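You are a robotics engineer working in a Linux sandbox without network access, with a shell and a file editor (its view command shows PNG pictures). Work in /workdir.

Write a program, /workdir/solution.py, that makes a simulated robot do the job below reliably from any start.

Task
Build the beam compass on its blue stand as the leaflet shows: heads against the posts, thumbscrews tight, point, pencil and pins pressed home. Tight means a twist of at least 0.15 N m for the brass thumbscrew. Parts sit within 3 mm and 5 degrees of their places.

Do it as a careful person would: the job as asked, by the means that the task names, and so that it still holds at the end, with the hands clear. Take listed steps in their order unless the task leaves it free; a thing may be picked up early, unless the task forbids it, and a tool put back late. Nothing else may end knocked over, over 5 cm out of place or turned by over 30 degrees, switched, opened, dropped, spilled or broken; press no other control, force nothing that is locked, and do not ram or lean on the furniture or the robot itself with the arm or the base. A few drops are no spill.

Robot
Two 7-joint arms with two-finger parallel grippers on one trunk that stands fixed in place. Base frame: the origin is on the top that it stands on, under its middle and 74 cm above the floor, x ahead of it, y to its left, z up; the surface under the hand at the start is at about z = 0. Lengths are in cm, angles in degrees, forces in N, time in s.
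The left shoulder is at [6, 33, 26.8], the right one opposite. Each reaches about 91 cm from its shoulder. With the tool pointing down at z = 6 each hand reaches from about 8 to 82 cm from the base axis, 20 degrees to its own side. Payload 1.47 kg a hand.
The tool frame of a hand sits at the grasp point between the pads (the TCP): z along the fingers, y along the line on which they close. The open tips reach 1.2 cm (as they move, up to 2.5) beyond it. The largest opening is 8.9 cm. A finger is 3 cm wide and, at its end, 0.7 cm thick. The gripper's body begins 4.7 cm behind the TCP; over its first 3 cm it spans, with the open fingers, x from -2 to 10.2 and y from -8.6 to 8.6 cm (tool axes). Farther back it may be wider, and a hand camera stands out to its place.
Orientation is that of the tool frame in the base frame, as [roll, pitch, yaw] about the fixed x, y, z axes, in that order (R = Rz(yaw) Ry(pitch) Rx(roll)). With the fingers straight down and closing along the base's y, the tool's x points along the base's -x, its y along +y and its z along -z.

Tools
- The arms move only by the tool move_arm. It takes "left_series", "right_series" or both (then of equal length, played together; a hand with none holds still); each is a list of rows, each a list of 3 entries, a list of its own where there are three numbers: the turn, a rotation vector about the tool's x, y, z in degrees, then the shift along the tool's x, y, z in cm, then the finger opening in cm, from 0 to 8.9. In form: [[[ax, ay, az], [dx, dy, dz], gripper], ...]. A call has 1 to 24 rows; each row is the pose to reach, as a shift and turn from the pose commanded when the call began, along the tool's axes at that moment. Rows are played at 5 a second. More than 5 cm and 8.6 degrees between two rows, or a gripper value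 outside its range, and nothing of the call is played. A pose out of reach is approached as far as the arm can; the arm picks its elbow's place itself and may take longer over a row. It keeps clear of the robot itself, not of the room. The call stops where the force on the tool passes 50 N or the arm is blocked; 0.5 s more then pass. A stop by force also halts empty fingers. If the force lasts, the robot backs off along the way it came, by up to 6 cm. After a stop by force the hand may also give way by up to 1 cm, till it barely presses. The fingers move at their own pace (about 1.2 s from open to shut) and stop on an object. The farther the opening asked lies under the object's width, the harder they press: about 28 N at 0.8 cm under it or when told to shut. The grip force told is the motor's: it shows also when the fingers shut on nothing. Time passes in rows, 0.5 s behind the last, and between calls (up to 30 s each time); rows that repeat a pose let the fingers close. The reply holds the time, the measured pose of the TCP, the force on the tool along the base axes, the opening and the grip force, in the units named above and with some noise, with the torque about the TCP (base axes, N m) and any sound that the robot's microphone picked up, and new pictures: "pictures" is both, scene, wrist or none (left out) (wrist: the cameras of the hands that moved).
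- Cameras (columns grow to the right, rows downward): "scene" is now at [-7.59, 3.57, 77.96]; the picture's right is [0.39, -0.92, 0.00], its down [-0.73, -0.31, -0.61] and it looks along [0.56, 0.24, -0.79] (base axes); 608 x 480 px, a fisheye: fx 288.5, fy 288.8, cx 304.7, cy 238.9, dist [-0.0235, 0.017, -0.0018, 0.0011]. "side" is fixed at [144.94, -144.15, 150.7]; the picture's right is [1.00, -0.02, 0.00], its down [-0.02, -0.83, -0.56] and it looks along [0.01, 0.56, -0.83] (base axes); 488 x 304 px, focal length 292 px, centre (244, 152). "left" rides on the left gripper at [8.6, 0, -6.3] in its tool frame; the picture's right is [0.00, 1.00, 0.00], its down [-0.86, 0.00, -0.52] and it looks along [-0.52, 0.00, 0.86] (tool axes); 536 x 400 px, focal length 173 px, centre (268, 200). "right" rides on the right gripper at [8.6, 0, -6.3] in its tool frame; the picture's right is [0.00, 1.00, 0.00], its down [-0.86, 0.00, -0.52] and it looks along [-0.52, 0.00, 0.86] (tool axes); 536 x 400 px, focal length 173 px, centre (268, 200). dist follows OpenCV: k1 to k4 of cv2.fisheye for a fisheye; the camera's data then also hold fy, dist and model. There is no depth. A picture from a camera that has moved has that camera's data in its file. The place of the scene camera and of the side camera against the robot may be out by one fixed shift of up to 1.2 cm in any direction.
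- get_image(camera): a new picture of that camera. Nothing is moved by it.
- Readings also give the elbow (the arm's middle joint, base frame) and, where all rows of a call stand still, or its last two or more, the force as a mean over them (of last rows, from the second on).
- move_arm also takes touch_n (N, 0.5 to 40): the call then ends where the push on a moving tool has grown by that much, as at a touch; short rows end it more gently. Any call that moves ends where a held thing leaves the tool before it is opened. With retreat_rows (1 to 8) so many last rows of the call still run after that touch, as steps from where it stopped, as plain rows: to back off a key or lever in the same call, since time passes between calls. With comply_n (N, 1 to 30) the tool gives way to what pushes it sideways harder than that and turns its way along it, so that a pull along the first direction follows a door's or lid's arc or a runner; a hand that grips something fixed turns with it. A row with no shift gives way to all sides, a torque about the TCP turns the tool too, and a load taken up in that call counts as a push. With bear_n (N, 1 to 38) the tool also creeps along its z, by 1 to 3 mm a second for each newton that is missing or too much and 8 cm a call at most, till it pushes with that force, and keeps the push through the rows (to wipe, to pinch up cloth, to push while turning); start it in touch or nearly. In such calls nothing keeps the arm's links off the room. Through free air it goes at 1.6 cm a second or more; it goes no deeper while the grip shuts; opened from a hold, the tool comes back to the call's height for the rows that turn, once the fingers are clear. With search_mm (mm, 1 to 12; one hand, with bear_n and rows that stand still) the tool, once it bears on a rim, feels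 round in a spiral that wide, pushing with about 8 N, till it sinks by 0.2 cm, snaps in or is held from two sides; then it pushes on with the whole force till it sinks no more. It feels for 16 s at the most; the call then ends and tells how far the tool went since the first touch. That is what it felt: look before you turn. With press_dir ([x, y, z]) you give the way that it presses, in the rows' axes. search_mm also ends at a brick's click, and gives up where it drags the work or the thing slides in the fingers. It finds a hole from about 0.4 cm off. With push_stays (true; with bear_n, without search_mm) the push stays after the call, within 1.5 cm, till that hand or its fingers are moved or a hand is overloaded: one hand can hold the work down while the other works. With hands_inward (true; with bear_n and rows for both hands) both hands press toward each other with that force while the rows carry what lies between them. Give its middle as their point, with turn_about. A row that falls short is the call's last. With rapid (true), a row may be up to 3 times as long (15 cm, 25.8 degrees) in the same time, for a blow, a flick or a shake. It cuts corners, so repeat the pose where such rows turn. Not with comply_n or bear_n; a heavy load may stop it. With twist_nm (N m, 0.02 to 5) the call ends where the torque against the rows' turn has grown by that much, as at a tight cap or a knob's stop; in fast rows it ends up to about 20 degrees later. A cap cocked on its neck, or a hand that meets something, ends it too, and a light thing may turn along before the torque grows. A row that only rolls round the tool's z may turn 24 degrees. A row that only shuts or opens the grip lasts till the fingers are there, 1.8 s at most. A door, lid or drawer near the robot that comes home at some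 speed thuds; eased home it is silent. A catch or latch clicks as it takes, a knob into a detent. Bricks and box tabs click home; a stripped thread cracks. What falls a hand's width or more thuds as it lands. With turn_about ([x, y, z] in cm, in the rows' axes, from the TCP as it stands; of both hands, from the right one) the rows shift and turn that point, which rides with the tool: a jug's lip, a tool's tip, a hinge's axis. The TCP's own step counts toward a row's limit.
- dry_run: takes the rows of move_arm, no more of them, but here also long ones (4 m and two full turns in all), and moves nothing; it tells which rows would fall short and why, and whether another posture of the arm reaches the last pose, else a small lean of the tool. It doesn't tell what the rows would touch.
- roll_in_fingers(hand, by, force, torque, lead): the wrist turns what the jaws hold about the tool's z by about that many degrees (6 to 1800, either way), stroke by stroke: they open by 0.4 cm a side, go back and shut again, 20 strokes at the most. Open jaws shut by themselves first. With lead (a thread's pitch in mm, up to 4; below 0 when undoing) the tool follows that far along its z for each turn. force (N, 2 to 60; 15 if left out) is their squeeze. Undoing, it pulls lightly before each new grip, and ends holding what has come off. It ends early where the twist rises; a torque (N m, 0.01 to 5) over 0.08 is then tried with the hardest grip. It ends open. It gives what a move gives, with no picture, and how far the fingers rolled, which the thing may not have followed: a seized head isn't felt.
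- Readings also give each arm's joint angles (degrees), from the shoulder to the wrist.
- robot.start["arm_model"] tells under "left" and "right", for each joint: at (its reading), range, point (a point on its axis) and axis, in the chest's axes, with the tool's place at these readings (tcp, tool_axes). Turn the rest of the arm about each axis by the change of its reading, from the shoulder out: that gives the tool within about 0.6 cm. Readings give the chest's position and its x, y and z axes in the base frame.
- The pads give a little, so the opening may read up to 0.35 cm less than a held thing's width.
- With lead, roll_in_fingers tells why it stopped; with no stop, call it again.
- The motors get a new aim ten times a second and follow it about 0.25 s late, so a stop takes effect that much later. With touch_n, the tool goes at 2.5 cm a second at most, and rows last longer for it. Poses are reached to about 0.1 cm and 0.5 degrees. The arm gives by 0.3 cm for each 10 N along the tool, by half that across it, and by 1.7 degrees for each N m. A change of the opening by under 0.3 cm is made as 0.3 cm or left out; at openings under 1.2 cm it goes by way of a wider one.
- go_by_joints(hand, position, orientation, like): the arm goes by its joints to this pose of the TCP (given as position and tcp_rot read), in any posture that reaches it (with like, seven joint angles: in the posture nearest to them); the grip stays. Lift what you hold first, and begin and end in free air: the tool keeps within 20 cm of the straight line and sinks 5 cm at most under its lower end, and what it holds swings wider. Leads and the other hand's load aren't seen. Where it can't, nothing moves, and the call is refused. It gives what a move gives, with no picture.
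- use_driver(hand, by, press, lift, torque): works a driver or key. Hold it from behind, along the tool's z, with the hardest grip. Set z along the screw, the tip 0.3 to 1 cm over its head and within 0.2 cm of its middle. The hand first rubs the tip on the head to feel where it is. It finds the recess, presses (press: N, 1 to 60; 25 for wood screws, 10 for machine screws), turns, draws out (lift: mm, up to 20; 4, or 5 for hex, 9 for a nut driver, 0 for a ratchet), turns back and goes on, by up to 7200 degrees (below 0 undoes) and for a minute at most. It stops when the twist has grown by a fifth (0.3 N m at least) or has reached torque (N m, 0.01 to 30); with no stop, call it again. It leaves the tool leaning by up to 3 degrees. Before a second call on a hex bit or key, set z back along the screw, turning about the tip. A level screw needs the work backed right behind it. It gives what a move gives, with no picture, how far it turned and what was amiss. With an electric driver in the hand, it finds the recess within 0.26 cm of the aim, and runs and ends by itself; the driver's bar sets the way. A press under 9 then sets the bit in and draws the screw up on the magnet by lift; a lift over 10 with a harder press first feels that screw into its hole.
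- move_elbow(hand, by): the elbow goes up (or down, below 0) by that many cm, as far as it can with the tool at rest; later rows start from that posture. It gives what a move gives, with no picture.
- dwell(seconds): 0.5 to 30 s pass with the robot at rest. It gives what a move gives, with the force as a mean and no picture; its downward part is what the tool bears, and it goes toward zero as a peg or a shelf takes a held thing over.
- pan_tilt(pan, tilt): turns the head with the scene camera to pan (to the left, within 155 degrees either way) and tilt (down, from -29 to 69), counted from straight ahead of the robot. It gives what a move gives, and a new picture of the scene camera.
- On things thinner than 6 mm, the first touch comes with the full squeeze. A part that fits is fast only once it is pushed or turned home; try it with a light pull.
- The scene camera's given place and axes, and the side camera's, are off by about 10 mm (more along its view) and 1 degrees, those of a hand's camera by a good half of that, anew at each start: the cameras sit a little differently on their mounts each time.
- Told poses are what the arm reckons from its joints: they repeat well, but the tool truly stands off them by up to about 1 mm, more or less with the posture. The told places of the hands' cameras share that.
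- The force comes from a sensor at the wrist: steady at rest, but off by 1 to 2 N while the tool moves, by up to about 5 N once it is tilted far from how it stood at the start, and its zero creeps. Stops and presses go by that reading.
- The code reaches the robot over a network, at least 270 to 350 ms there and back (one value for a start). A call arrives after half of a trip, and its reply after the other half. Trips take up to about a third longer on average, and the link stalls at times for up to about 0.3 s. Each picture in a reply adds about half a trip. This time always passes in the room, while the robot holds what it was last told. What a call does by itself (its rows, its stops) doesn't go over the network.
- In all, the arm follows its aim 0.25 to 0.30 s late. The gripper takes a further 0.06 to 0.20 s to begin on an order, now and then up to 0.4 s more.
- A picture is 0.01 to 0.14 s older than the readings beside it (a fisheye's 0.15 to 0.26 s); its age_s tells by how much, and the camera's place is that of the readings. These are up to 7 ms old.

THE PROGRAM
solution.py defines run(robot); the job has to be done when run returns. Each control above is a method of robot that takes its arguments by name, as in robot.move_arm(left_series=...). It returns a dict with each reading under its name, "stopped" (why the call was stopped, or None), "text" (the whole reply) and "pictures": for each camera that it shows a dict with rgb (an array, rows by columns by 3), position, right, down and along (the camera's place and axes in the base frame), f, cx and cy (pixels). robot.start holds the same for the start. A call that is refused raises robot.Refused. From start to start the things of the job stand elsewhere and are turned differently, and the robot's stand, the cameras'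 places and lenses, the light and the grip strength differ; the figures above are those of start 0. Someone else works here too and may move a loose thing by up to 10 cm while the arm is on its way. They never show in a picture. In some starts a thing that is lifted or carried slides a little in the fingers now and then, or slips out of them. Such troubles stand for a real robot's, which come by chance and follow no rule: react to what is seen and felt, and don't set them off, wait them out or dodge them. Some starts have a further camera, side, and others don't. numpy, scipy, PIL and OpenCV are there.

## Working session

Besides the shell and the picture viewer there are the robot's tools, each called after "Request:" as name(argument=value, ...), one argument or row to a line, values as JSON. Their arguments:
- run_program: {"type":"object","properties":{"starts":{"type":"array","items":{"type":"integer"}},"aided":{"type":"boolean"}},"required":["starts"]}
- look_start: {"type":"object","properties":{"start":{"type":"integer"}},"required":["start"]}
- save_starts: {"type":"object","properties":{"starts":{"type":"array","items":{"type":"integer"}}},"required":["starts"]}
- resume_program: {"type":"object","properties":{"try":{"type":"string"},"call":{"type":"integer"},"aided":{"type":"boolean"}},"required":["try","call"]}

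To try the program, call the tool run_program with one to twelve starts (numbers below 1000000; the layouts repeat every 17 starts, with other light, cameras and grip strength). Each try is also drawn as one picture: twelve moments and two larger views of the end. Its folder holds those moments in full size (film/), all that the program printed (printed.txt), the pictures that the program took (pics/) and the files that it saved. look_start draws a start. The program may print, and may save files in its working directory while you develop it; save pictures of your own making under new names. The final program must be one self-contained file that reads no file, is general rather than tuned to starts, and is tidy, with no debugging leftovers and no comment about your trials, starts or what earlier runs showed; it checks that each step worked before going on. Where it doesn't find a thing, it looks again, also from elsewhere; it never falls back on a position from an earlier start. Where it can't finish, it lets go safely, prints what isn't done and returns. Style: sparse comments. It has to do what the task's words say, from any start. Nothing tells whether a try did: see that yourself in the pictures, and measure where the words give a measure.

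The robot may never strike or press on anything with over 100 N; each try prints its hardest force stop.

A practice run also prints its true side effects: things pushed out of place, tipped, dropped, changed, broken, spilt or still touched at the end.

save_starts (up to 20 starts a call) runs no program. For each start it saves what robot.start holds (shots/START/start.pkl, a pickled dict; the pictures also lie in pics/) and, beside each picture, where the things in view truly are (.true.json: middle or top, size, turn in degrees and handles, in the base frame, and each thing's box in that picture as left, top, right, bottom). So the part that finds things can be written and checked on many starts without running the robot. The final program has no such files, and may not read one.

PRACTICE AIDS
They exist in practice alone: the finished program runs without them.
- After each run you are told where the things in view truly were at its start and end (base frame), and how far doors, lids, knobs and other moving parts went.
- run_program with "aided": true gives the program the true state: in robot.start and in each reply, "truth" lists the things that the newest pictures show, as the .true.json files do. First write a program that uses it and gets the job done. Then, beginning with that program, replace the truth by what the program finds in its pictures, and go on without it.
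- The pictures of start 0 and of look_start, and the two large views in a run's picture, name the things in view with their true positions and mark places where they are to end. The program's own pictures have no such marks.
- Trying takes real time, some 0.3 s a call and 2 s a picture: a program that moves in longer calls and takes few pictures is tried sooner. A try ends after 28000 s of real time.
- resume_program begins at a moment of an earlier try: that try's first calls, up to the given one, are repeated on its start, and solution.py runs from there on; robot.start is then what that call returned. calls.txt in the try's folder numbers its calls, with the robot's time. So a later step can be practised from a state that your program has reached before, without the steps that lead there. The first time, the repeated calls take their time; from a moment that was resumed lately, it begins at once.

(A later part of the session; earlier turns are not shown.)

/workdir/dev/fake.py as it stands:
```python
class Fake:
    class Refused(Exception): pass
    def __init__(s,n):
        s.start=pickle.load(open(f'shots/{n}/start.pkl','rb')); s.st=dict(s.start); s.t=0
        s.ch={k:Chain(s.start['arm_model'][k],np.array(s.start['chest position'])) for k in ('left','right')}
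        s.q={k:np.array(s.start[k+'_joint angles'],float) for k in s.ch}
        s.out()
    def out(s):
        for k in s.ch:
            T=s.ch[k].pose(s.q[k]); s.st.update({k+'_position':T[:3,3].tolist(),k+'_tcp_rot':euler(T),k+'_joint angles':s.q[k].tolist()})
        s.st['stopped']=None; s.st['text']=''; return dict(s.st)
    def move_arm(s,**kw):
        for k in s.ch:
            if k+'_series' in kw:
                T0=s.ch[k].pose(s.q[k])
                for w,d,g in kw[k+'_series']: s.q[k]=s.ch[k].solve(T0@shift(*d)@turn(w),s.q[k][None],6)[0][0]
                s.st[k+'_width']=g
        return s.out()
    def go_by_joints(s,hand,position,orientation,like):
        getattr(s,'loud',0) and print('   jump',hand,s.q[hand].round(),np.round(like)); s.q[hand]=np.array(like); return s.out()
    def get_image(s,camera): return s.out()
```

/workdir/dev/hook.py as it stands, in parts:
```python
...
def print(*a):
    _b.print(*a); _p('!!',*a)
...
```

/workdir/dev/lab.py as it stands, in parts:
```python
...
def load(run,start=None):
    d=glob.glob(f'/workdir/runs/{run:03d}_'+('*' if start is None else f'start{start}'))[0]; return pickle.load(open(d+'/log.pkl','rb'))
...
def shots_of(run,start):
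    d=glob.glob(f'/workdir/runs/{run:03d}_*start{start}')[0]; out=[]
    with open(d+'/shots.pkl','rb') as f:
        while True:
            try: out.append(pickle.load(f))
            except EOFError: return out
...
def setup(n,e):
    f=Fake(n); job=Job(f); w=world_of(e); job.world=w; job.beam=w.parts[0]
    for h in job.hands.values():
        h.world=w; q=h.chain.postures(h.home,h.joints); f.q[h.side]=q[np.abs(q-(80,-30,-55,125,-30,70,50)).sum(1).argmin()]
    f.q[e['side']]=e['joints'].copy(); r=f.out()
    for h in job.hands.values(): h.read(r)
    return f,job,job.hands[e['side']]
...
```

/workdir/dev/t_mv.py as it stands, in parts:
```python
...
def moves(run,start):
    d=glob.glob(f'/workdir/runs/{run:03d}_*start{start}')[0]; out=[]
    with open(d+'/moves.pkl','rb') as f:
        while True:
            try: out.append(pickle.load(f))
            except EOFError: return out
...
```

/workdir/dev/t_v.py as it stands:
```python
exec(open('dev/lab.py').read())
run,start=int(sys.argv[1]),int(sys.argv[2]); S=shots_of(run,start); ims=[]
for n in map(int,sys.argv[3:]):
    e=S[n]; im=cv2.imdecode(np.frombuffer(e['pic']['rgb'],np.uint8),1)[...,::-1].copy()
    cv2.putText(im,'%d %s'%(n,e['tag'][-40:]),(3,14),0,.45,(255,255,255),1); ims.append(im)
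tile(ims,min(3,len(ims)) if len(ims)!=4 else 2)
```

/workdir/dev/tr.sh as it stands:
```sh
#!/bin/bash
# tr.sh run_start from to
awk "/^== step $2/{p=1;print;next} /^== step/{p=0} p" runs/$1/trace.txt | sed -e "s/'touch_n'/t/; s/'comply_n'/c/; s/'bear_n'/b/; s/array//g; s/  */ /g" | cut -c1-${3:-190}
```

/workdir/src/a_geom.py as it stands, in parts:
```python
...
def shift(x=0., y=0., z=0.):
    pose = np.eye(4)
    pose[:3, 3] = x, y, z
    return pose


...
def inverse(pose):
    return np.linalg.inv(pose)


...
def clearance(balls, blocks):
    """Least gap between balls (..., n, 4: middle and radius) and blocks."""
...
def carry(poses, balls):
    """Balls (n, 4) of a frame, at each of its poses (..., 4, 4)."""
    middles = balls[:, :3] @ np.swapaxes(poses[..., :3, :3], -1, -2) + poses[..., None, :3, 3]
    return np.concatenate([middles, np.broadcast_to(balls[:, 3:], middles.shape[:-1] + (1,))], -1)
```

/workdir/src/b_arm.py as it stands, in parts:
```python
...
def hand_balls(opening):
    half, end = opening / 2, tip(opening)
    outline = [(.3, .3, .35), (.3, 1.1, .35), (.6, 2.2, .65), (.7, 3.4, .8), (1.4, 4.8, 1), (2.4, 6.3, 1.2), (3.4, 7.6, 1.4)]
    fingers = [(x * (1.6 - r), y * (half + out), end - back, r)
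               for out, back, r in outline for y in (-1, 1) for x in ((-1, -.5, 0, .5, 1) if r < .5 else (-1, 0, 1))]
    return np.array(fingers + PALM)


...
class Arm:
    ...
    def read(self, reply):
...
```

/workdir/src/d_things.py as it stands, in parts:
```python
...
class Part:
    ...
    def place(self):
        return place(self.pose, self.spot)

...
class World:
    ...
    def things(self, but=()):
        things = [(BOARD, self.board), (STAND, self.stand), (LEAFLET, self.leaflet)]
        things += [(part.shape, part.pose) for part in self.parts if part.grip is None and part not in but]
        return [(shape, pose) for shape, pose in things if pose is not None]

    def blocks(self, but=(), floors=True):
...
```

```bash
cd /workdir; for s in 45 41 20; do echo "--- $s"; dev/tr.sh 053_start$s 'press the right pin' 230 | grep -v "^ shot\|compass stand\|confirm\|grasp\|REFUSED" | head -24; done
```

```text
--- 45
== step press the right pin t=87 cpu 34 real 261
 sight 0.71 0.71 0.27 0.19 stop pin [ 46.5 -42.56 1.57 -72.25 -67.39 -72.48] m=0.71 [23, 24] err [-0.02 0.02 0.07] tilt 90
 plan fetch the right pin 2.0s cost 34 ('pick', ([ 46.67, -40.17, 3.58]), ([179.82, -0.01, 85.83]), 'put z', ([-0., 1., 0.]), 'x', ([-0., -0., 1.]), 'grip', ([2.1, 0. , 2.4]))
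 l touch {t: 3} off [-0. -0.01 0.66] at [39.04 1.75 10.94] F [-0.4 0.1 0.4] w 0.0 TOUCH 
 felt -0.04 holding
 l holding {b: 15, 'push_stays': True, c: 1} off [ 0.03 -0.04 0. ] at [39.07 1.71 10.94] F [ 0.2 -0.2 13.7] w 0.0 
 check_grip d=[ 0.01 -0.08 -0.06] stop pin [ 42.08 -22.75 12.85 0.05 0.09 -89.8 ] m=0.48 [28] err [-0.02 0.05 -0.06] tilt 0
 locate d=[ 0.03 -0.1 0.01] beam [39. -4.98 6.6 0.43 -0.06 0.16] m=0.52 [27, 28, 29] err [-0. 0.02 -0.1 ] tilt 0
 check_grip d=[ 0. -0.01 -0. ] stop pin [ 39.04 -19.66 9.88 -0.01 0.02 -89.7 ] m=0.49 [29] err [ 0.04 0.04 -0.13] tilt 0
 r insert {t: 2.5} off [-0.02 0.07 0.83] at [ 39.06 -21.8 10.92] F [-0.5 -1.4 -0.9] w 1.17 TOUCH 
 r insert {b: np.float64(13.5)} off [-0.05 -0.03 -0.5 ] at [ 39.01 -21.83 10.42] F [ 0.2 -2.6 12. ] w 1.17 
 HEARD snap
 r insert {b: np.float64(19.5)} off [ 0.03 -0.02 -0.29] at [ 39.04 -21.78 9.95] F [-1.1 -5.1 20.2] w 1.17 snap
 locate d=[-0.01 0.06 0.05] beam [38.97 -4.91 6.77 0.2 -0.06 0.1 ] m=0.49 [30, 31] err [-0.03 0.09 0.07] tilt 0
 inspect d=[-0.01 0. 0.14] stop pin [ 38.98 -19.71 7.62 0.42 0.24 0.1 ] m=0.60 [30, 31] err [-0.02 0.09 0.01] tilt 0
 inspect d=[-0.01 -0.01 -0.29] stop pin [ 38.99 -19.72 7.65 0.66 0. 0.1 ] m=0.61 [30, 31] err [-0.01 0.07 0.04] tilt 0
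 inspect d=[-0.01 0.01 0.04] stop pin [ 38.99 -19.7 7.62 0.6 0.03 0.1 ] m=0.61 [30, 31] err [-0.01 0.09 0.01] tilt 0
 r touch {t: 3} off [-0.01 -0.01 0.01] at [ 38.98 -19.75 11.54] F [ 0.9 -0.3 0.9] w 0.0 
 felt -0.69 feel
!! the right pin: it is not in its hole
 sight 0.70 0.38 0.15 0.14 dark [ 32.8 -27.28 0.94 -0.35 0.57 -169.26] m=0.70 [32, 33] err [-0.02 -0.02 0.04] tilt 0
 sight 0.61 0.12 0.10 0.08 thumbscrew [ 35.44 -30.75 1.19 64.49 -52.23 85.99] m=0.61 [32, 33] err [ 0.06 -0.03 0.08] tilt 74
 sight 0.78 0.49 0.41 0.32 steel [ 48.49 -27.87 0.73 -0.05 0.49 0.28] m=0.39 [32, 33] err [ 0.02 0.13 -0.2 ] tilt 1
 sight 0.35 0.32 0.31 0.29 stop pin [ 23.43 -25.57 2.17 -0.37 179.94 0.02] m=0.35 [32, 33] err [-15.57 -5.77 -7.62] tilt 0
--- 41
== step press the right pin t=81 cpu 28 real 235
 sight 0.61 0.61 0.16 0.14 stop pin [ 40.94 -29.81 1.58 -108.44 -32.46 -108.15] m=0.61 [22, 23] err [ 0.05 -0.01 0.07] tilt 90
 plan fetch the right pin 0.1s cost 1000 None
 plan rearrange the right pin 38.7s cost 82 ('pick', ([ 42.72, -28.64, 3.98]), ([-179.95, -14.87, 33.37]), 'put z', ([ 0.18, -0.18, -0.97]), 'x', ([ 0.68, -0.68, 0.26]), 'grip', ([2.5 , 0. , 2.12]))
 r lay {t: 3} off [ 0.02 -0. 0.03] at [ 39.67 -22.68 5.27] F [-0.3 0.3 0.1] w 1.16 
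 r lay {t: 3} off [ 0.02 -0. 0.46] at [ 39.67 -22.68 3.93] F [-0.6 0.9 0.9] w 1.16 TOUCH 
 sight 0.60 0.59 0.30 0.27 stop pin [ 38.19 -21.22 1.52 101.12 -41.99 100.64] m=0.60 [26, 27] err [0.06 0.01 0.02] tilt 90
 plan fetch the right pin 1.0s cost 55 ('pick', ([ 39.89, -22.93, 3.58]), ([-179.93, 0.3 , -45.03]), 'put z', ([0., 1., 0.]), 'x', ([-0., -0., 1.]), 'grip', ([2.1, 0. , 2.4]))
 l touch {t: 3} off [ 0.02 -0.01 0.67] at [39.08 6.63 10.95] F [-0.3 0.3 0.8] w 0.0 TOUCH 
 felt -0.03 holding
 l holding {b: 15, 'push_stays': True, c: 1} off [ 0.02 -0.02 -0.01] at [39.1 6.61 10.94] F [ 0.3 0.3 14.7] w 0.0 
 check_grip d=[-0.04 -0.01 -0.01] stop pin [ 41.91 -17.82 12.99 0.04 0.01 -90.5 ] m=0.31 [31] err [ 0.01 -0.02 -0.02] tilt 0
 locate d=[-0.02 -0.12 0.18] beam [39.09 -0.13 6.76 0.16 0.01 -0.4 ] m=0.50 [30, 31, 32] err [ 0.09 -0.14 0.06] tilt 0
 check_grip d=[-0.03 -0.01 -0.01] stop pin [ 38.88 -14.91 10.01 0.09 0.03 -90.3 ] m=0.38 [32] err [-0.02 -0.01 -0.1 ] tilt 0
 r insert {t: 2.5} off [0.01 0.06 0.75] at [ 38.96 -16.92 10.85] F [ 1. 1. -1.1] w 1.16 TOUCH 
 r insert {b: np.float64(13.1)} off [-0.02 -0.03 -0.52] at [ 38.94 -16.95 10.33] F [ 1.6 -0.9 11.9] w 1.16 
 HEARD snap
 r insert {b: np.float64(19.1)} off [ 0.01 -0. -0.19] at [ 38.93 -16.93 9.96] F [ 1.5 -2.5 16.9] w 1.16 snap
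 locate d=[0.02 0.14 0.09] beam [38.94 0.05 6.83 0.2 0.01 0.16] m=0.46 [33, 34] err [-0.06 0.05 0.13] tilt 0
 inspect d=[-0.01 -0.05 0.07] stop pin [ 38.97 -14.79 7.61 0.51 -0.19 0.16] m=0.53 [33, 34] err [ 0.07 -0. 0. ] tilt 1
 inspect d=[-0.01 -0.07 -0.29] stop pin [ 38.97 -14.81 7.66 0.53 -0.17 0.16] m=0.53 [33, 34] err [ 0.07 -0.03 0.05] tilt 1
 inspect d=[-0.01 -0.05 0.04] stop pin [ 38.97 -14.79 7.62 0.52 -0.19 0.16] m=0.53 [33, 34] err [ 0.07 -0. 0.01] tilt 1
 r touch {t: 3} off [-0.04 0. 0.01] at [ 38.93 -14.81 11.54] F [-0.3 0.1 1.3] w 0.0 
 felt -0.69 feel
--- 20
== step press the right pin t=90 cpu 29 real 241
 sight 0.59 0.42 0.29 0.27 stop pin [ 42.32 -38.18 1.49 -76.7 -64.5 -76.36] m=0.59 [22, 23] err [-0.09 0.1 -0.02] tilt 90
 plan fetch the right pin 1.0s cost 52 ('pick', ([ 42.73, -35.8 , 3.58]), ([180. , 0.25, 80.12]), 'put z', ([0. , 1. , 0.01]), 'x', ([-0. , -0.01, 1. ]), 'grip', ([2.1, 0. , 2.4]))
 l touch {t: 3} off [ 0.01 -0. 0.66] at [39.05 6.65 10.94] F [ 0.4 -0.2 0.1] w 0.0 TOUCH 
 felt -0.04 holding
 l holding {b: 15, 'push_stays': True, c: 1} off [ 0.01 -0.01 -0.01] at [39.06 6.64 10.93] F [ 1.3 -0.6 14. ] w 0.0 
 check_grip d=[-0.05 0. -0. ] stop pin [ 41.89 -17.89 12.84 0.23 0.42 -90.2 ] m=0.36 [27] err [-0.11 0.1 -0.07] tilt 1
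 locate d=[ 0.03 -0.08 0.27] beam [38.93 -0.12 6.88 0.48 0. 0.24] m=0.43 [26, 27, 28] err [-0.07 -0.12 0.18] tilt 0
 check_grip d=[ 0.01 -0.01 -0.02] stop pin [ 38.95 -14.89 9.88 0.28 0.49 -90.2 ] m=0.36 [28] err [-0.04 -0. -0.13] tilt 1
 r insert {t: 2.5} off [-0.03 0.02 0.58] at [ 39. -16.93 10.54] F [ 0.6 -0.1 -1.6] w 1.17 TOUCH 
 HEARD snap
 r insert {b: np.float64(13.3)} off [-0.01 -0.03 -0.59] at [ 38.99 -16.96 9.95] F [ 0.5 -3.6 12.6] w 1.17 snap
 r insert {b: np.float64(19.3)} off [-0.02 -0.07 0.18] at [ 38.96 -16.93 9.94] F [ 0. -3.9 18. ] w 1.17 
 locate d=[-0.02 -0.02 0.18] beam [38.91 -0.05 6.82 -0.11 0.02 0.19] m=0.46 [29, 30] err [-0.09 -0.05 0.12] tilt 0
 inspect d=[-0. 0.03 0.08] stop pin [ 38.96 -14.81 7.67 0.07 0.17 0.19] m=0.50 [29, 30] err [-0.04 -0.01 -0.04] tilt 1
 inspect d=[ 0. 0.01 -0.31] stop pin [ 38.97 -14.83 7.72 0.14 0.11 0.19] m=0.50 [29, 30] err [-0.03 -0.04 0.01] tilt 1
 inspect d=[-0. 0.03 0.02] stop pin [ 38.96 -14.81 7.67 0.08 0.16 0.19] m=0.49 [29, 30] err [-0.04 -0.02 -0.04] tilt 1
 r touch {t: 3} off [ 0.05 -0.03 0.02] at [ 39.02 -14.84 11.63] F [0.2 0.4 0.7] w 0.0 
 felt -0.68 feel
!! the right pin: it is not in its hole
 sight 0.54 0.20 0.17 dark [ 33.7 -30.51 0.81 1.7 0.04 111.76] m=0.54 [31, 32] err [-0.02 0.02 -0.06] tilt 0
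 sight 0.49 0.18 0.07 0.00 thumbscrew [ 38.49 -39.32 1.15 -35.77 -66.94 -48.07] m=0.49 [31, 32] err [-0.04 0.06 0.06] tilt 74
 sight 0.62 0.15 0.14 0.08 steel [ 48.61 -22.8 0.71 -0.09 -0.25 -0.55] m=0.31 [31, 32] err [ 0.1 0.1 -0.21] tilt 1
 sight 0.26 0.24 0.19 0.15 stop pin [ 22.25 -20.49 0.6 108.25 -32.41 108.4 ] m=0.26 [31, 32] err [-15.84 -6.28 -8.2 ] tilt 1
```

```bash
cd /workdir && grep -n "REFUSED" runs/053_start39/trace.txt | head -12 | cut -c1-260; grep -c REFUSED runs/053_start39/trace.txt; grep -B12 -m1 "REFUSED" runs/053_start39/trace.txt | cut -c1-200;  tail -3 runs/053_start39/trace.txt | cut -c1-300
```

```text
216:      REFUSED right [ 97.3 -83.  -46.3 160.8 -46.2  96.3 108.3] [  81.43 -102.02  -20.59  167.82  -22.    113.37   56.79] it found no way there; nothing moved
217:      REFUSED right [ 89.7 -93.1 -33.7 164.3 -34.4 105.1  82.9] [  81.43 -102.02  -20.59  167.82  -22.    113.37   56.79] it found no way there; nothing moved
218:      REFUSED right [ 89.7 -93.1 -33.7 164.3 -34.4 105.1  82.9] [ 85.56 -97.56 -27.14 166.06 -28.2  109.23  69.84] it found no way there; nothing moved
219:      REFUSED right [ 54.7 -86.5 -14.7 168.5 -13.9  97.1  42.7] [  81.43 -102.02  -20.59  167.82  -22.    113.37   56.79] it found no way there; nothing moved
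220:      REFUSED right [ 54.7 -86.5 -14.7 168.5 -13.9  97.1  42.7] [ 68.06 -94.26 -17.64 168.16 -17.95 105.23  49.74] it found no way there; nothing moved
221:      REFUSED right [ 54.7 -86.4 -14.7 168.4 -14.   97.1  42.8] [  81.43 -102.02  -20.59  167.82  -22.    113.37   56.79] it found no way there; nothing moved
222:      REFUSED right [ 54.7 -86.4 -14.7 168.4 -14.   97.1  42.8] [ 68.06 -94.21 -17.64 168.11 -18.   105.23  49.79] it found no way there; nothing moved
223:      REFUSED right [ 54.7 -86.4 -14.7 168.4 -14.   97.1  42.8] [  81.43 -102.02  -20.59  167.82  -22.    113.37   56.79] it found no way there; nothing moved
224:      REFUSED right [ 54.7 -86.4 -14.7 168.4 -14.   97.1  42.8] [ 68.06 -94.21 -17.64 168.11 -18.   105.23  49.79] it found no way there; nothing moved
225:      REFUSED right [ 54.7 -86.4 -14.7 168.4 -14.   97.1  42.8] [  81.43 -102.02  -20.59  167.82  -22.    113.37   56.79] it found no way there; nothing moved
226:      REFUSED right [ 54.7 -86.4 -14.7 168.4 -14.   97.1  42.8] [ 68.06 -94.21 -17.64 168.11 -18.   105.23  49.79] it found no way there; nothing moved
227:      REFUSED right [ 54.7 -86.4 -14.7 168.4 -14.   97.1  42.8] [  81.43 -102.02  -20.59  167.82  -22.    113.37   56.79] it found no way there; nothing moved
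973
   shot 72 r t=697 press>insert>fetch>find>close_ups>look
   shot 73 r t=700 press>insert>fetch>find>close_ups>look
      sight 0.36 0.26 0.25 0.18 stop pin [ 36.89 -57.58   0.62 106.85 -34.78 106.42] m=0.36 [72, 73] 
   shot 74 r t=708 press>insert>fetch>find>close_ups>look
   shot 75 r t=712 press>insert>fetch>find>close_ups>look
      sight 0.27 0.23 0.22 0.19 stop pin [ 40.59 -60.62   0.46  -1.09 -90.28  -0.98] m=0.27 [74, 75] 
   shot 76 r t=716 press>insert>fetch>find>leads>look
      sight 0.41 0.39 0.36 0.34 stop pin [ 23.59 -20.64   0.61 -13.57 -89.1  -13.65] m=0.41 [76] 
   shot 77 r t=721 press>insert>fetch>find>close_ups>look
   shot 78 r t=724 press>insert>fetch>find>close_ups>look
   shot 79 r t=727 press>insert>fetch>find>close_ups>look
      sight 0.34 0.31 0.31 0.29 stop pin [ 10.45 -28.26   0.56  -1.69 -90.11  -1.68] m=0.36 [77, 78, 79] err [-35.54 -68.12  -0.95] tilt 90
      REFUSED right [ 97.3 -83.  -46.3 160.8 -46.2  96.3 108.3] [  81.43 -102.02  -20.59  167.82  -22.    113.37   56.79] it found no way there; nothing moved
      REFUSED right [ 54.7 -86.4 -14.7 168.4 -14.   97.1  42.8] [ 68.06 -94.21 -17.64 168.11 -18.   105.23  49.79] it found no way there; nothing moved
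      REFUSED right [ 54.7 -86.4 -14.7 168.4 -14.   97.1  42.8] [  81.43 -102.02  -20.59  167.82  -22.    113.37   56.79] it found no way there; nothing moved
      REFUSED right 
```

```bash
cd /workdir && echo ---46; dev/tr.sh 053_start46 'press the right pin' 200 | grep -v "^ shot\|compass stand\|confirm\|grasp\|REFUSED\|holding\|touch {" | grep -v "sight.*\(dark\|thumbscrew\|steel\)" | head -50; echo ---35;  dev/tr.sh 053_start35 'press the right pin' 200 | grep -v "^ shot\|compass stand\|REFUSED\|holding\|touch {" | grep -v "sight.*\(dark\|thumbscrew\|steel\)" | head -20
```

```text
---46
== step press the right pin t=87 cpu 28 real 239
 sight 0.66 0.66 0.29 0.17 stop pin [ 43.61 -46.55 1.61 -96.91 -46.23 -96.72] m=0.66 [22, 23] err [-0. -0.01 0.11] tilt 90
 plan fetch the right pin 0.2s cost 1000 None
 plan rearrange the right pin 34.1s cost 87 ('pick', ([ 44.72, -45.9 , 3.74]), ([-179.92, -0.05, 141.06]), 'put z', ([-0., 0., -1.]), 'x', ([ 0.71, -0.71, -0. ]), 'grip', ([2.26, 0.45, 1.2 ]))
 r lay {t: 3} off [ 0.02 -0.01 -0.05] at [ 56.84 -28.51 4.95] F [ 0.2 -0.1 -0.6] w 2.21 
 r lay {t: 3} off [0.02 0. 0.55] at [ 56.84 -28.5 3.77] F [ 0. -0.1 0.6] w 2.21 TOUCH 
 sight 0.67 0.67 0.28 0.23 stop pin [ 58. -28.13 1.7 35.15 -85.99 34.53] m=0.67 [26, 27] err [0.02 0.01 0.18] tilt 90
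 plan fetch the right pin 0.9s cost 68 ('pick', ([ 56.26, -29.84, 3.57]), ([ 180. , 1.02, -135.54]), 'put z', ([ 0.5 , 0.87, -0. ]), 'x', ([0., 0., 1.]), 'grip', ([2.1, 0. , 2.4]))
 SABOTAGE the right pin there [ 39.32 -19.06 14.83]
!! the right pin: sabotage
 sight 0.37 0.24 0.22 0.22 stop pin [ 35.41 -21.14 1.58 -118.04 -17.79 -118.06] m=0.37 [30, 31] err [ 0.06 -0.02 0.08] tilt 90
 sight 0.57 0.27 0.25 0.23 stop pin [ 35.48 -21.16 1.68 -118.5 -17.04 -118.55] m=0.58 [32, 33, 34, 35] err [ 0.13 -0.06 0.18] tilt 90
 sight 0.55 0.55 0.26 0.21 stop pin [ 35.43 -21.11 1.62 -119.01 -15.86 -119.31] m=0.55 [36, 37, 38] err [ 0.09 -0.02 0.12] tilt 90
 plan fetch the right pin 0.2s cost 1000 None
 plan rearrange the right pin 17.4s cost 1000 None
 SHOVE the right pin
 r shove {t: 4} off [-0.02 0.01 0.04] at [ 36.79 -19.46 5.37] F [ 0. 0.5 -0.6] w 0.0 
 r shove {t: 4} off [-0.02 0.04 0.01] at [ 33.96 -22.26 5.34] F [-0.3 0.5 -0.6] w 0.0 
 sight 0.53 0.18 0.11 0.11 stop pin [ 35.37 -21.05 1.42 -114.64 -17.48 -124.06] m=0.58 [39, 40] err [ 0.02 0.04 -0. ] tilt 90
 sight 0.56 0.54 0.21 0.18 stop pin [ 35.42 -21.15 1.6 -119.02 -16.29 -118.8 ] m=0.56 [41, 42, 43] err [ 0.07 -0.05 0.09] tilt 90
 plan fetch the right pin 0.4s cost 1000 None
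 plan rearrange the right pin 12.6s cost 1000 None
 SHOVE the right pin
 r shove {t: 4} off [-0.07 -0.03 -0.03] at [ 36.38 -19.54 5.3 ] F [-0.4 0.2 -0.3] w 0.0 
 r shove {t: 4} off [-0.01 0.05 0.02] at [ 34.44 -22.93 5.35] F [-0.2 0.2 -0.1] w 0.0 
 sight 0.59 0.23 0.21 0.20 stop pin [ 35.42 -21.15 1.61 -118.53 -16.89 -118.52] m=0.59 [44, 45] err [ 0.06 -0.04 0.11] tilt 90
 sight 0.55 0.55 0.25 0.20 stop pin [ 35.41 -21.15 1.55 -118.88 -16.48 -118.65] m=0.55 [46, 47, 48] err [ 0.06 -0.05 0.05] tilt 90
 plan fetch the right pin 0.1s cost 1000 None
 plan rearrange the right pin 16.2s cost 1000 None
 SHOVE the right pin
 r shove {t: 4} off [ 0.06 -0.03 0.04] at [ 36.51 -19.54 5.37] F [ 0. -0.4 -0.6] w 0.0 
 r shove {t: 4} off [ 0.02 0.03 -0. ] at [ 34.47 -22.95 5.33] F [ 0.1 -0.2 -0.7] w 0.0 
 sight 0.61 0.19 0.18 0.14 stop pin [ 35.42 -21.16 1.59 -118.01 -16.91 -119. ] m=0.61 [49, 50] err [ 0.06 -0.05 0.1 ] tilt 90
 sight 0.57 0.56 0.24 0.24 stop pin [ 35.42 -21.15 1.55 -118.51 -16.81 -118.68] m=0.57 [51, 52, 53] err [ 0.06 -0.05 0.05] tilt 90
 plan fetch the right pin 0.1s cost 1000 None
 plan rearrange the right pin 39.0s cost 1000 None
 SHOVE the right pin
 r shove {t: 4} off [ 0.05 -0.05 0.01] at [ 36.5 -19.56 5.34] F [-0.3 0.1 -0.4] w 0.0 
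 r shove {t: 4} off [-0.02 0.04 -0.01] at [ 34.43 -22.93 5.32] F [-0.3 0.3 -0.4] w 0.0 
 sight 0.61 0.26 0.20 0.19 stop pin [ 35.44 -21.18 1.64 -118.7 -16.95 -118.29] m=0.61 [54, 55] err [ 0.09 -0.07 0.14] tilt 90
 sight 0.56 0.56 0.20 0.20 stop pin [ 35.42 -21.14 1.56 -118.55 -17.03 -118.39] m=0.56 [56, 57, 58] err [ 0.07 -0.04 0.06] tilt 90
 plan fetch the right pin 0.2s cost 1000 None
 plan rearrange the right pin 30.8s cost 1000 None
 SHOVE the right pin
 r shove {t: 4} off [-0.04 -0. 0.03] at [ 36.75 -19.49 5.36] F [-0.4 0.4 -0.5] w 0.0 
 r shove {t: 4} off [0.01 0.03 0.01] at [ 33.97 -22.28 5.34] F [ 0.1 0.5 -0.3] w 0.0 
!! the right pin: no grip suits it
 sight 0.39 0.27 0.26 0.25 stop pin [ 37.49 -20.88 1.53 -4.72 -89.86 -4.73] m=0.39 [59, 60] err [0.01 0.04 0.04] tilt 90
 sight 0.64 0.18 0.17 0.17 stop pin [ 35.39 -21.15 1.57 -119.09 -15.98 -119.1 ] m=0.64 [61, 62] err [ 0.04 -0.06 0.07] tilt 90
 sight 0.57 0.57 0.23 0.20 stop pin [ 35.42 -21.13 1.58 -119.06 -16.01 -119.07] m=0.57 [63, 64, 65] err [ 0.07 -0.04 0.08] tilt 90
---35
== step press the right pin t=85 cpu 41 real 264
 sight 0.58 0.56 0.45 0.31 stop pin [ 45.93 -24.31 1.58 -58.37 -75.74 -58.07] m=0.58 [29, 30] err [0.05 0.05 0.07] tilt 90
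 plan fetch the right pin 1.6s cost 48 ('pick', ([ 45.31, -21.98, 3.58]), ([-179.89, 0.15, 104.87]), 'put z', ([ 0., 1., -0.]), 'x', ([-0., 0., 1.]), 'grip', ([2.1, 0. , 2.4]))
 confirm d=[ 0.05 -0.07 -0. ] stop pin [ 46. -24.37 1.48 -57.33 -76.22 -57.08] m=0.53 [31] err [ 0.1 -0.02 -0.02] tilt 90
 r grasp {t: 5} off [ 0. -0.03 -0.01] at [ 45.34 -22.08 4.57] F [-0.2 -0.3 -0.3] w 2.37 
 r grasp {t: 5} off [0.05 0.03 0.7 ] at [ 45.39 -22.03 4.28] F [-0.3 -0.3 1.2] w 2.37 TOUCH 
!! the right pin: the fingers met something on the way to it
 sight 0.57 0.36 0.33 0.27 stop pin [ 45.88 -24.27 1.56 -58.21 -75.81 -58.14] m=0.57 [32, 33] err [0. 0.09 0.06] tilt 90
 sight 0.66 0.66 0.48 0.31 stop pin [ 45.98 -24.3 1.67 -58.18 -76.5 -57.59] m=0.66 [34, 35] err [0.09 0.05 0.16] tilt 90
 plan fetch the right pin 1.0s cost 53 ('pick', ([ 45.34, -21.97, 3.58]), ([179.92, 0.68, 105.41]), 'put z', ([-0., 1., -0.]), 'x', ([-0., 0., 1.]), 'grip', ([2.1, 0. , 2.4]))
 confirm d=[-0.01 -0.06 -0. ] stop pin [ 45.97 -24.36 1.5 -58.47 -76.3 -57.93] m=0.55 [36] err [ 0.09 -0.01 -0.01] tilt 90
 r grasp {t: 5} off [ 0. 0.04 -0.01] at [ 45.34 -21.97 4.57] F [-0.3 -0.2 -0.1] w 2.37 
 r grasp {t: 5} off [0.05 0.06 0.64] at [ 45.39 -21.96 4.22] F [0. 0.1 0.1] w 2.37 TOUCH 
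!! the right pin: the fingers met something on the way to it
 sight 0.58 0.37 0.34 0.28 stop pin [ 45.89 -24.33 1.54 -58.38 -75.62 -58.4 ] m=0.58 [37, 38] err [0.02 0.03 0.04] tilt 90
 sight 0.65 0.64 0.49 0.33 stop pin [ 45.96 -24.3 1.57 -57.77 -75.33 -58.18] m=0.65 [39, 40] err [0.07 0.06 0.08] tilt 90
 plan fetch the right pin 1.6s cost 73 ('pick', ([ 45.34, -22. , 3.59]), ([-179.93, -0.49, 105.09]), 'put z', ([-0., 1., -0.]), 'x', ([-0., 0., 1.]), 'grip', ([2.1, 0. , 2.4]))
 confirm d=[-0. -0.06 -0. ] stop pin [ 45.97 -24.36 1.47 -57.2 -75.56 -57.65] m=0.53 [41] err [ 0.07 -0.01 -0.02] tilt 90
 r grasp {t: 5} off [ 0.05 -0.01 0.04] at [ 45.38 -22.08 4.63] F [-0.2 0. -0.3] w 2.37 
 r grasp {t: 5} off [ 0.03 -0.01 -0. ] at [ 45.35 -22.08 3.59] F [-0.6 -0.5 -0.5] w 2.37 
```

```bash
cd /workdir && echo ---36; grep -B9 -A2 "upper arm on" runs/053_start36/trace.txt | head -14 | cut -c1-250; echo ---43;  grep -B9 -m1 "arm was blocked" runs/053_start43/trace.txt | cut -c1-250; for s in 13 20 35 36 38 39 41 43 45 46; do echo -n "$s: "; awk '/^== step/{p=0} /^== step press/{p=1} p' runs/053_start$s/trace.txt | grep -E "insert \{|== step" | sed -E "s/== step (tighten|press) the ([a-z]+).*/\n\2:/; s/.*touch_n': 2.5.*off \[ *[^ ]+ +[^ ]+ +([^] ]+) *\] at \[ *[^ ]+ +[^ ]+ +([^] ]+) *\].*/ t\1@\2/; s/.*bear_n.*at \[ *[^ ]+ +[^ ]+ +([^] ]+) *\].*/ b\1/" | tr -d '\n' | sed -E 's/(right|left|point|pencil):/ | \1:/g'; echo; done
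```

```text
---36
   shot 361 l t=2233 press>insert>fetch>find>close_ups>look
      sight 0.22 0.22 0.20 0.14 stop pin [ 15.23  17.75   0.61 -65.99 -71.51 -65.83] m=0.24 [360, 361] err [-60.26  -6.06  74.01] tilt 88
   shot 362 l t=2238 press>insert>fetch>find>close_ups>look
   shot 363 l t=2241 press>insert>fetch>find>close_ups>look
      sight 0.39 0.27 0.17 0.15 stop pin [ 13.47  29.82   0.54 -39.22 -83.64 -39.24] m=0.39 [362, 363] err [-62.63   5.76  73.94] tilt 88
      REFUSED left [ 77.6 -28.  -20.1 147.2 -10.6  59.9 135.2] [ 63.41 -96.93 -13.28 162.6  -14.44 113.82  39.1 ] it found no way there; nothing moved
      REFUSED left [ 66.1 -61.6 -14.  155.2 -10.   86.1  83.8] [ 63.41 -96.93 -13.28 162.6  -14.44 113.82  39.1 ] it found no way there; nothing moved
      REFUSED left [ 65.3 -79.6 -13.7 159.  -12.4 100.1  61.8] [ 63.41 -96.93 -13.28 162.6  -14.44 113.82  39.1 ] it found no way there; nothing moved
      REFUSED left [ 63.  -88.2 -13.  161.1 -12.9 106.6  49.2] [ 63.41 -96.93 -13.28 162.6  -14.44 113.82  39.1 ] it found no way there; nothing moved
      l go {} off [ 1.13 -2.91  0.84] at [14.98 27.35 25.18] F [-0.5 -0.4 -1.1] w 2.35 stopped in row 1 (left hand): the arm was blocked (upper arm on something outside); the commanded pose is now the measured one  
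!! the left pin: the left hand was stopped: stopped in row 1 (left hand): the arm was blocked (upper arm on something outside); the commanded pose is now the measured one
   shot 364 l t=2254 survey>look
   shot 365 l t=2257 survey>look
---43
      locate d=[ 0.09 -0.1  -0.18] compass stand [39.14  4.93 -0.19  0.01 -0.17  0.22] m=0.46 [27, 28, 29] err [ 0.13 -0.06 -0.18] tilt 0
      locate d=[ 0.09  0.3  -0.18] compass stand [39.14  4.93 -0.18 -0.02 -0.15  0.22] m=0.46 [27, 28, 29] err [ 0.13 -0.07 -0.18] tilt 0
      locate d=[ 0.09 -0.5  -0.19] compass stand [39.14  4.94 -0.19  0.02 -0.17  0.22] m=0.45 [27, 28, 29] err [ 0.13 -0.06 -0.19] tilt 0
      locate d=[-0.01  0.26  0.14] beam [39.13  4.91  6.65 -0.05 -0.16 -0.04] m=0.44 [27, 28, 29] err [ 0.12 -0.09 -0.05] tilt 0
      check_grip d=[ 0.01 -0.01  0.  ] stop pin [  39.05  -10.08    9.92    0.39    0.13 -120.  ] m=0.38 [29] err [ 0.14 -0.08  0.01] tilt 0
      r insert {'touch_n': 2.5} off [ 0.02 -0.05  0.75] at [ 38.   -11.67  10.81] F [ 1.3 -1.9  0.1] w 1.16  TOUCH 
      CLOSE 0.4 r [  79.8 -109.  -117.6  149.7  125.5   -7.1  111. ] press>insert>bear
      r insert {'bear_n': np.float64(14.2)} off [-0.06 -0.01 -0.46] at [ 37.94 -11.68  10.35] F [ 1.3 -5.  14.8] w 1.16   
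      CLOSE -0.3 r [  80.8 -111.4 -115.5  147.3  125.6  -12.3  111.7] press>insert>bear
      r insert {'bear_n': np.float64(20.2)} off [ 0.08 -0.19  0.17] at [ 38.03 -11.75  10.3 ] F [ 1.  -0.9  0.3] w 1.16 stopped in row 3 (right hand): the arm was blocked (forearm on something outside); the commanded pose is now the measured one  
13:  | right: t0.87@10.82 b10.39 b10.13 | left: t0.01@10.07 b6.51
20:  | right: t0.58@10.54 b9.95 b9.94 | left:
35:  | right: t0.77@10.85 b10.79 t0.64@10.72 b9.95 b9.94 | left:
36:  | right: t0.76@10.8 b10.33 b9.92 | left: t0.47@10.44 b10.42 b10.24 t0.84@10.8 b10.34 b9.94
38:  | right: t0.84@10.86 b10.46 b10.14 | left:
39:  | right: t0.8@10.88 b10.36 b9.95
41:  | right: t0.75@10.85 b10.33 b9.96 | left:
43:  | right: t0.75@10.81 b10.35 b10.3 | left:
45:  | right: t0.83@10.92 b10.42 b9.95 | left:
46:  | right: | left: t0.75@10.87 b10.34 b9.91
```

```bash
cd /workdir && cat dev/t_mv.py; dev/tr.sh 053_start43 'press the right pin' 220 | grep -v "^ shot\|compass stand" | head -12; cat > dev/t_q.py <<'E'
exec(open('dev/lab.py').read())
run=int(sys.argv[1]); Q=[]
for d in sorted(glob.glob(f'runs/{run:03d}_*')):
    with open(d+'/moves.pkl','rb') as f:
        while True:
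            try: m=pickle.load(f)
            except EOFError: break
            Q.append((d[-7:],m[0],m[2],m[3],m[6]))
J=np.array([q[4] for q in Q]); print('min',J.min(0),'\nmax',J.max(0)); print(np.percentile(J,[.5,2,98,99.5],axis=0))
for col,sg in ((3,-1),(5,1),(1,1)):
    seen=set()
    for i in np.argsort(sg*J[:,col]):
        if Q[i][0] not in seen: seen.add(Q[i][0]); print(Q[i][0],Q[i][1][0],Q[i][2][-50:],J[i])
        if len(seen)>3: break
    print()
E
python3 dev/t_q.py 52
python3 - <<'E'
import pickle,numpy as np
np.set_printoptions(suppress=True, precision=0, linewidth=200)
with open('/workdir/runs/053_start43/moves.pkl','rb') as f:
    while True:
        m=pickle.load(f)
        if m[0]=='right' and 'insert' in m[2] and 'fetch' not in m[2]: print(m[1],m[2][-40:],m[4],m[5] if m[1]=='swing' else '',m[6])
        if m[3]>215: break
E
```

```text
import sys; sys.path.insert(0,'dev')
from lab import *
def moves(run,start):
    d=glob.glob(f'/workdir/runs/{run:03d}_*start{start}')[0]; out=[]
    with open(d+'/moves.pkl','rb') as f:
        while True:
            try: out.append(pickle.load(f))
            except EOFError: return out
if __name__=='__main__':
  run=int(sys.argv[1])
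  for n in map(int,sys.argv[2:]):
    M=moves(run,n); f=Fake(n%17); print('--',n,len(M),'swings',sum(m[1]=='swing' for m in M))
    for side,kind,who,t,q0,want,q1 in M:
        ch=f.ch[side]
        if kind=='swing':
            if np.abs(q1-want).max()>6: print('swing',side[0],'%.0f'%t,who[-60:],q0.round(),want.round(),(q1-want).round())
        else:
            q=q0[None]
            for P in want[:-1]+[ch.pose(q1)]: q,_=ch.solve(P,q,3)
            if np.abs(q1-q[0]).max()>6: print('play',side[0],'%.0f'%t,who[-50:],len(want),q0.round(),q1.round(),(q1-q[0]).round())
== step press the right pin t=95 cpu 32 real 255
 sight 0.60 0.60 0.36 0.34 stop pin [ 46.21 -33.95 1.43 119.49 -14.62 120.19] m=0.60 [23, 24] err [ 0.17 -0.02 -0.06] tilt 90
 plan fetch the right pin 2.5s cost 85 ('pick', ([ 48.53, -34.53, 3.59]), ([180. , -0.33, -13.96]), 'put z', ([0.5 , 0.87, 0. ]), 'x', ([-0., -0., 1.]), 'grip', ([2.1, 0. , 2.4]))
 confirm d=[ 0.01 -0.03 -0. ] stop pin [ 46.23 -33.98 1.47 119.45 -14.62 120.22] m=0.57 [25] err [ 0.18 -0.05 -0.02] tilt 90
 r grasp {t: 5} off [ 0.01 -0.04 -0.01] at [ 48.55 -34.6 4.58] F [ 0. -0.2 0. ] w 2.35 
 r grasp {t: 5} off [0.02 0.01 0.07] at [ 48.56 -34.55 3.66] F [ 0. -0.3 -0.1] w 2.35 
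 confirm d=[-0.01 -0.02 0. ] stop pin [ 46.21 -34.01 1.47 119.83 -13.78 120.78] m=0.43 [25, 26] err [ 0.17 -0.06 -0.02] tilt 90
 REFUSED right [ 51.3 3.5 -53.3 136.7 4.1 40.9 7.9] [ 87.53 -54.23 -98.63 165.56 107.78 37.96 167.34] it found no way there; nothing moved
 REFUSED right [ 51.3 3.5 -53.3 136.7 4.1 40.9 7.9] [ 69.41 -25.37 -75.97 151.13 55.94 39.43 87.62] it found no way there; nothing moved
 REFUSED right [ 68.2 -22.9 -74.7 150.8 58.5 41.3 86.1] [ 87.53 -54.23 -98.63 165.56 107.78 37.96 167.34] it found no way there; nothing moved
 l touch {t: 3} off [ 0.02 -0.01 0.63] at [39.05 11.72 10.91] F [ 0.1 -0.5 0.4] w 0.0 TOUCH 
 felt -0.07 holding
min [  10.6 -102.3 -137.1   63.1 -106.6   20.4 -153. ] 
max [153.8  52.5  16.  169.4  73.5 117.  161.3]
[[  24.8   -92.37 -132.97   81.    -87.4    26.07 -143.6 ]
 [  31.2   -90.2  -129.4    91.5   -77.97   31.1  -138.2 ]
 [ 136.1    32.29    8.47  158.17   38.1   101.4   137.6 ]
 [ 142.87   43.94   14.87  163.84   54.61  107.44  147.6 ]]
start31 l slide_head>thread>fetch>pick>grasp>move [ 68.7 -96.1 -86.1 169.4 -87.7  97.6 104.6]
start20 l slide_head>thread>fetch>find>close_ups>look>reach [ 55.5 -55.8 -48.  169.  -43.5  63.6  26.5]
_start7 r slide_head>thread>fetch>pick>grasp>move [ 82.  -80.9 -84.4 167.4 -82.3  82.5 137.2]
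start16 r tighten>insert>fetch>pick>reach [  42.  -102.3  -79.   165.5  -87.7   88.4   17. ]

start31 l seat_beam>fetch>find>close_ups>look>reach [ 78.6   7.4 -50.8 137.8 -10.5  20.4  38.1]
_start7 l seat_beam>fetch>find>close_ups>look>reach [ 98.3  17.6 -54.  130.5  15.6  21.3  12.1]
start20 l seat_beam>fetch>find>close_ups>look>reach [ 99.2  18.9 -56.2 129.4  13.6  22.9  19.8]
start16 l seat_beam>fetch>find>close_ups>look>reach [101.7  22.1 -57.  126.9  21.9  24.2  10.7]

start16 r tighten>insert>fetch>pick>reach [  42.  -102.3  -79.   165.5  -87.7   88.4   17. ]
start31 l slide_head>thread>fetch>find>close_ups>look>reach [  66.9 -100.9  -63.6  168.2  -66.3  105.9   36. ]
_start7 r slide_head>thread>fetch>find>close_ups>look>reach [ 85.1 -98.8 -63.1 167.2 -65.5 104.4  53.2]
start13 l tighten>insert>release>go>move [ 147.3  -93.6 -104.7   75.7   -3.4  106.6 -105.9]

swing press>insert>reach>swing>swing [ 51.   4. -53. 137.   4.  41.   8.] [ 60. -11. -65. 144.  30.  40.  48.] [ 57. -10. -61. 144.  32.  41.  47.]
swing press>insert>reach>swing>swing [ 57. -10. -61. 144.  32.  41.  47.] [ 69. -25. -76. 151.  56.  39.  88.] [ 68. -23. -75. 151.  58.  41.  86.]
swing press>insert>reach>swing [ 51.   4. -53. 137.   4.  41.   8.] [ 69. -25. -76. 151.  56.  39.  88.] [ 68. -23. -75. 151.  58.  41.  86.]
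swing press>insert>reach>swing>swing [ 68. -23. -75. 151.  58.  41.  86.] [ 78. -39. -87. 158.  83.  40. 127.] [ 78. -37. -87. 158.  84.  41. 127.]
swing press>insert>reach>swing>swing [ 78. -37. -87. 158.  84.  41. 127.] [ 88. -54. -99. 166. 108.  38. 167.] [ 88. -54. -99. 166. 108.  38. 167.]
swing press>insert>reach>swing [ 68. -23. -75. 151.  58.  41.  86.] [ 88. -54. -99. 166. 108.  38. 167.] [ 88. -54. -99. 166. 108.  38. 167.]
swing press>insert>reach [ 51.   4. -53. 137.   4.  41.   8.] [ 88. -54. -99. 166. 108.  38. 167.] [ 88. -54. -99. 166. 108.  38. 167.]
play press>insert>glance>go>move [ 88. -54. -99. 166. 108.  38. 167.]  [ 77. -53. -98. 173. 101.  39. 168.]
play press>insert>glance>go>move [ 77. -53. -98. 173. 101.  39. 168.]  [  76. -106. -106.  150.  135.  -14.  114.]
```

```bash
cd /workdir && cat > dev/t_35.py <<'E'
exec(open('dev/lab.py').read())
S=shots_of(53,35); e=S[31]
f,job,h=setup(1,e); w=job.world; p=w.parts[7]
at=shift(45.39,-22.03,4.28)@shift(*-e['pose'][:3,3])@e['pose']
B=carry(at,hand_balls(2.37))
for shape,pose in w.things([p]):
    for b in shape.blocks(pose):
        c=clearance(B[:,None],[b])
        if c.min()<2.5: print(b[0][:3,3],b[1],'gap %.2f'%c.min(),'ball',hand_balls(2.37)[c.argmin()],'local',place(inverse(at),b[0][:3,3]))
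print([(t['name'],t['centre']) for t in e['truth']])
E
python3 dev/t_35.py; python3 dev/t_v.py 53 35 29 31 42
```

```text
[44.48  5.06  0.45] [16.   42.    0.45] gap 0.78 ball [ 1.25 -1.49  2.24  0.35] local [26.44  6.03  3.75]
[ 48.51 -25.94   1.4 ] [0.88 0.88 0.5 ] gap 1.90 ball [-1.25  1.49  2.24  0.35] local [-4.56  2.01  2.9 ]
[ 48.5  -17.94   2.6 ] [0.88 0.88 1.7 ] gap 1.34 ball [0.95 1.79 0.34 0.65] local [3.17 4.05 1.68]
[39.04  4.92  7.6 ] [ 0.6  15.85  0.9 ] gap 2.23 ball [ 9.   0.  -7.4  3. ] local [27.67  0.76 -3.42]
[ 38.98 -11.1    7.66] [0.6  0.17 0.9 ] gap 2.08 ball [ 9.   0.  -7.4  3. ] local [12.19 -3.4  -3.43]
[ 48.61 -17.73   4.31] [0.26 2.73] gap 1.71 ball [ 0.4   3.58 -3.76  1.2 ] local [ 3.34  4.22 -0.03]
[ 48.59 -17.73   7.82] [0.58 0.79] gap 1.13 ball [ 0.   2.5 -7.3  3.2] local [ 3.33  4.2  -3.54]
[ 48.58 -17.73   8.67] [0.58 0.06] gap 1.04 ball [ 0.   2.5 -7.3  3.2] local [ 3.32  4.19 -4.39]
[('compass beam', [39.0, 5.0, 7.6]), ('dark sliding head', [34.0, -15.3, 2.7]), ('red sliding head', [37.1, 28.4, 2.7]), ('brass thumbscrew', [37.1, -31.1, 1.7]), ('steel centre point', [48.5, -17.9, 4.9]), ('black stop pin', [45.6, -23.3, 1.5]), ('brass thumbscrew', [37.8, 44.0, 1.7]), ('black stop pin', [44.2, 43.7, 1.5]), ('compass stand', [39.5, 5.0, 4.6]), ('compass board', [44.5, 5.0, 2.2]), ('compass leaflet', [16.1, 3.4, 13.3])]
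```

View /workdir/d/o.png

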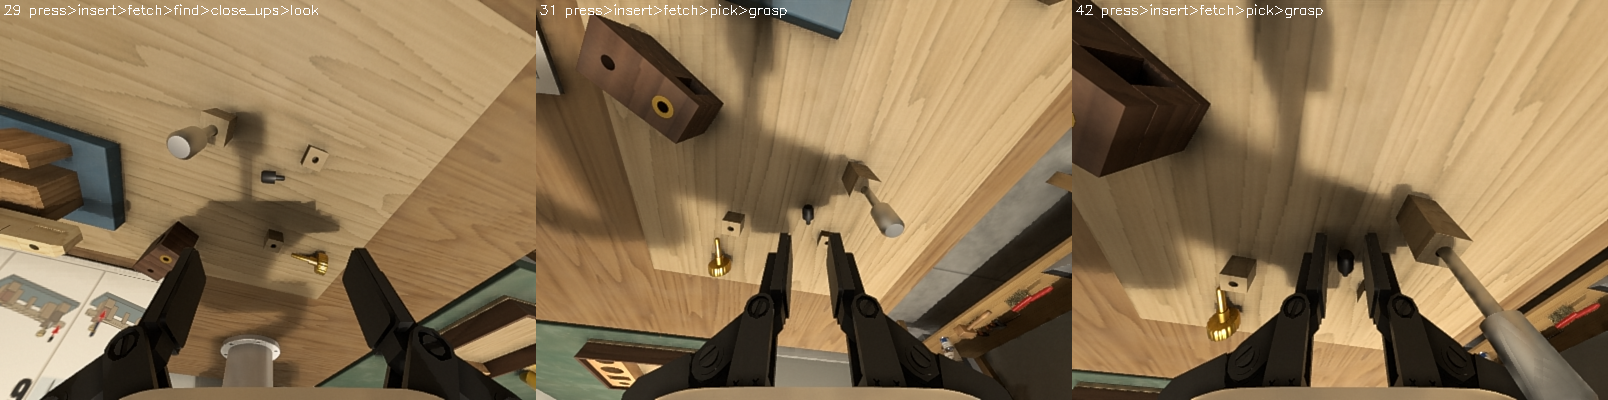

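```bash
cd /workdir && python3 - <<'E'
import pickle
s=pickle.load(open('shots/9/start.pkl','rb')); print(s['arm_model']['right']['range'])
E
grep -h "plan " runs/052_*/trace.txt | sed -E 's/ *plan ([a-z]+) the ([a-z ]+) [0-9.]+s cost ([0-9]+).*/\1 \2 \3/' | awk '{k=$1" "$2" "($3~/^[0-9]/?"":$3); a[k]=a[k]" "$NF} END{for(k in a) print k":"a[k]}' | sort; grep -h "plan fetch the .* pin" runs/052_*/trace.txt | grep -o "put z.*'x'" | sort | uniq -c | sort -rn | head -20
```

```text
[[-175.0, 175.0], [-116.0, 118.0], [-175.0, 175.0], [-3.0, 181.0], [-175.0, 175.0], [-95.0, 178.0], [-175.0, 175.0]]
fetch beam : 11 21 23 10 11 9 9 10 10 10 19 10 9 10
fetch dark head: 23 12 25 9 25 21 27 26 20 36 23 19 10
fetch left pin: 38 40 1000 35 36 1000 38 47 46 36 1000 32 38 1000 1000 33 34 31
fetch left thumbscrew: 34 36 40 40 54 51 35 1000 34 44 1000 34 33 37
fetch pencil : 7 8 7 7 7 7 7 7 7 7 7 7
fetch point : 7 7 14 7 7 7 7 7 7 45 7 7 7 7
fetch red head: 20 28 12 21 18 32 1000 11 44 1000 11 15 1000 14 15 25
fetch right pin: 36 46 33 32 1000 35 1000 1000 1000 1000 1000 1000 33 31 35 35 36 33 44 34 32 33 43
fetch right thumbscrew: 42 33 50 42 48 65 36 52 44 37 43 1000 38 1000 33
rearrange left pin: 49 57 55 1000 56
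rearrange left thumbscrew: 59 68
rearrange red head: 26 20 31
rearrange right pin: 48 1000 1000 1000 1000 1000 1000
rearrange right thumbscrew: 59 58
      6 put z', array([-0.,  1., -0.]), 'x'
      3 put z', array([-0.5 , -0.87,  0.01]), 'x'
      3 put z', array([-0.5 , -0.87,  0.  ]), 'x'
      2 put z', array([0.01, 1.  , 0.  ]), 'x'
      2 put z', array([-0.5 , -0.86,  0.  ]), 'x'
      2 put z', array([-0.,  1.,  0.]), 'x'
      2 put z', array([ 0.,  1., -0.]), 'x'
      1 put z', array([0.01, 1.  , 0.01]), 'x'
      1 put z', array([-0.5 , -0.87, -0.  ]), 'x'
      1 put z', array([-0.5 , -0.86,  0.01]), 'x'
      1 put z', array([-0.5 ,  0.87,  0.01]), 'x'
      1 put z', array([-0.49, -0.87, -0.  ]), 'x'
      1 put z', array([-0.01,  1.  ,  0.  ]), 'x'
      1 put z', array([-0., -1.,  0.]), 'x'
      1 put z', array([ 0.01,  1.  , -0.  ]), 'x'
      1 put z', array([ 0., -1., -0.]), 'x'
```

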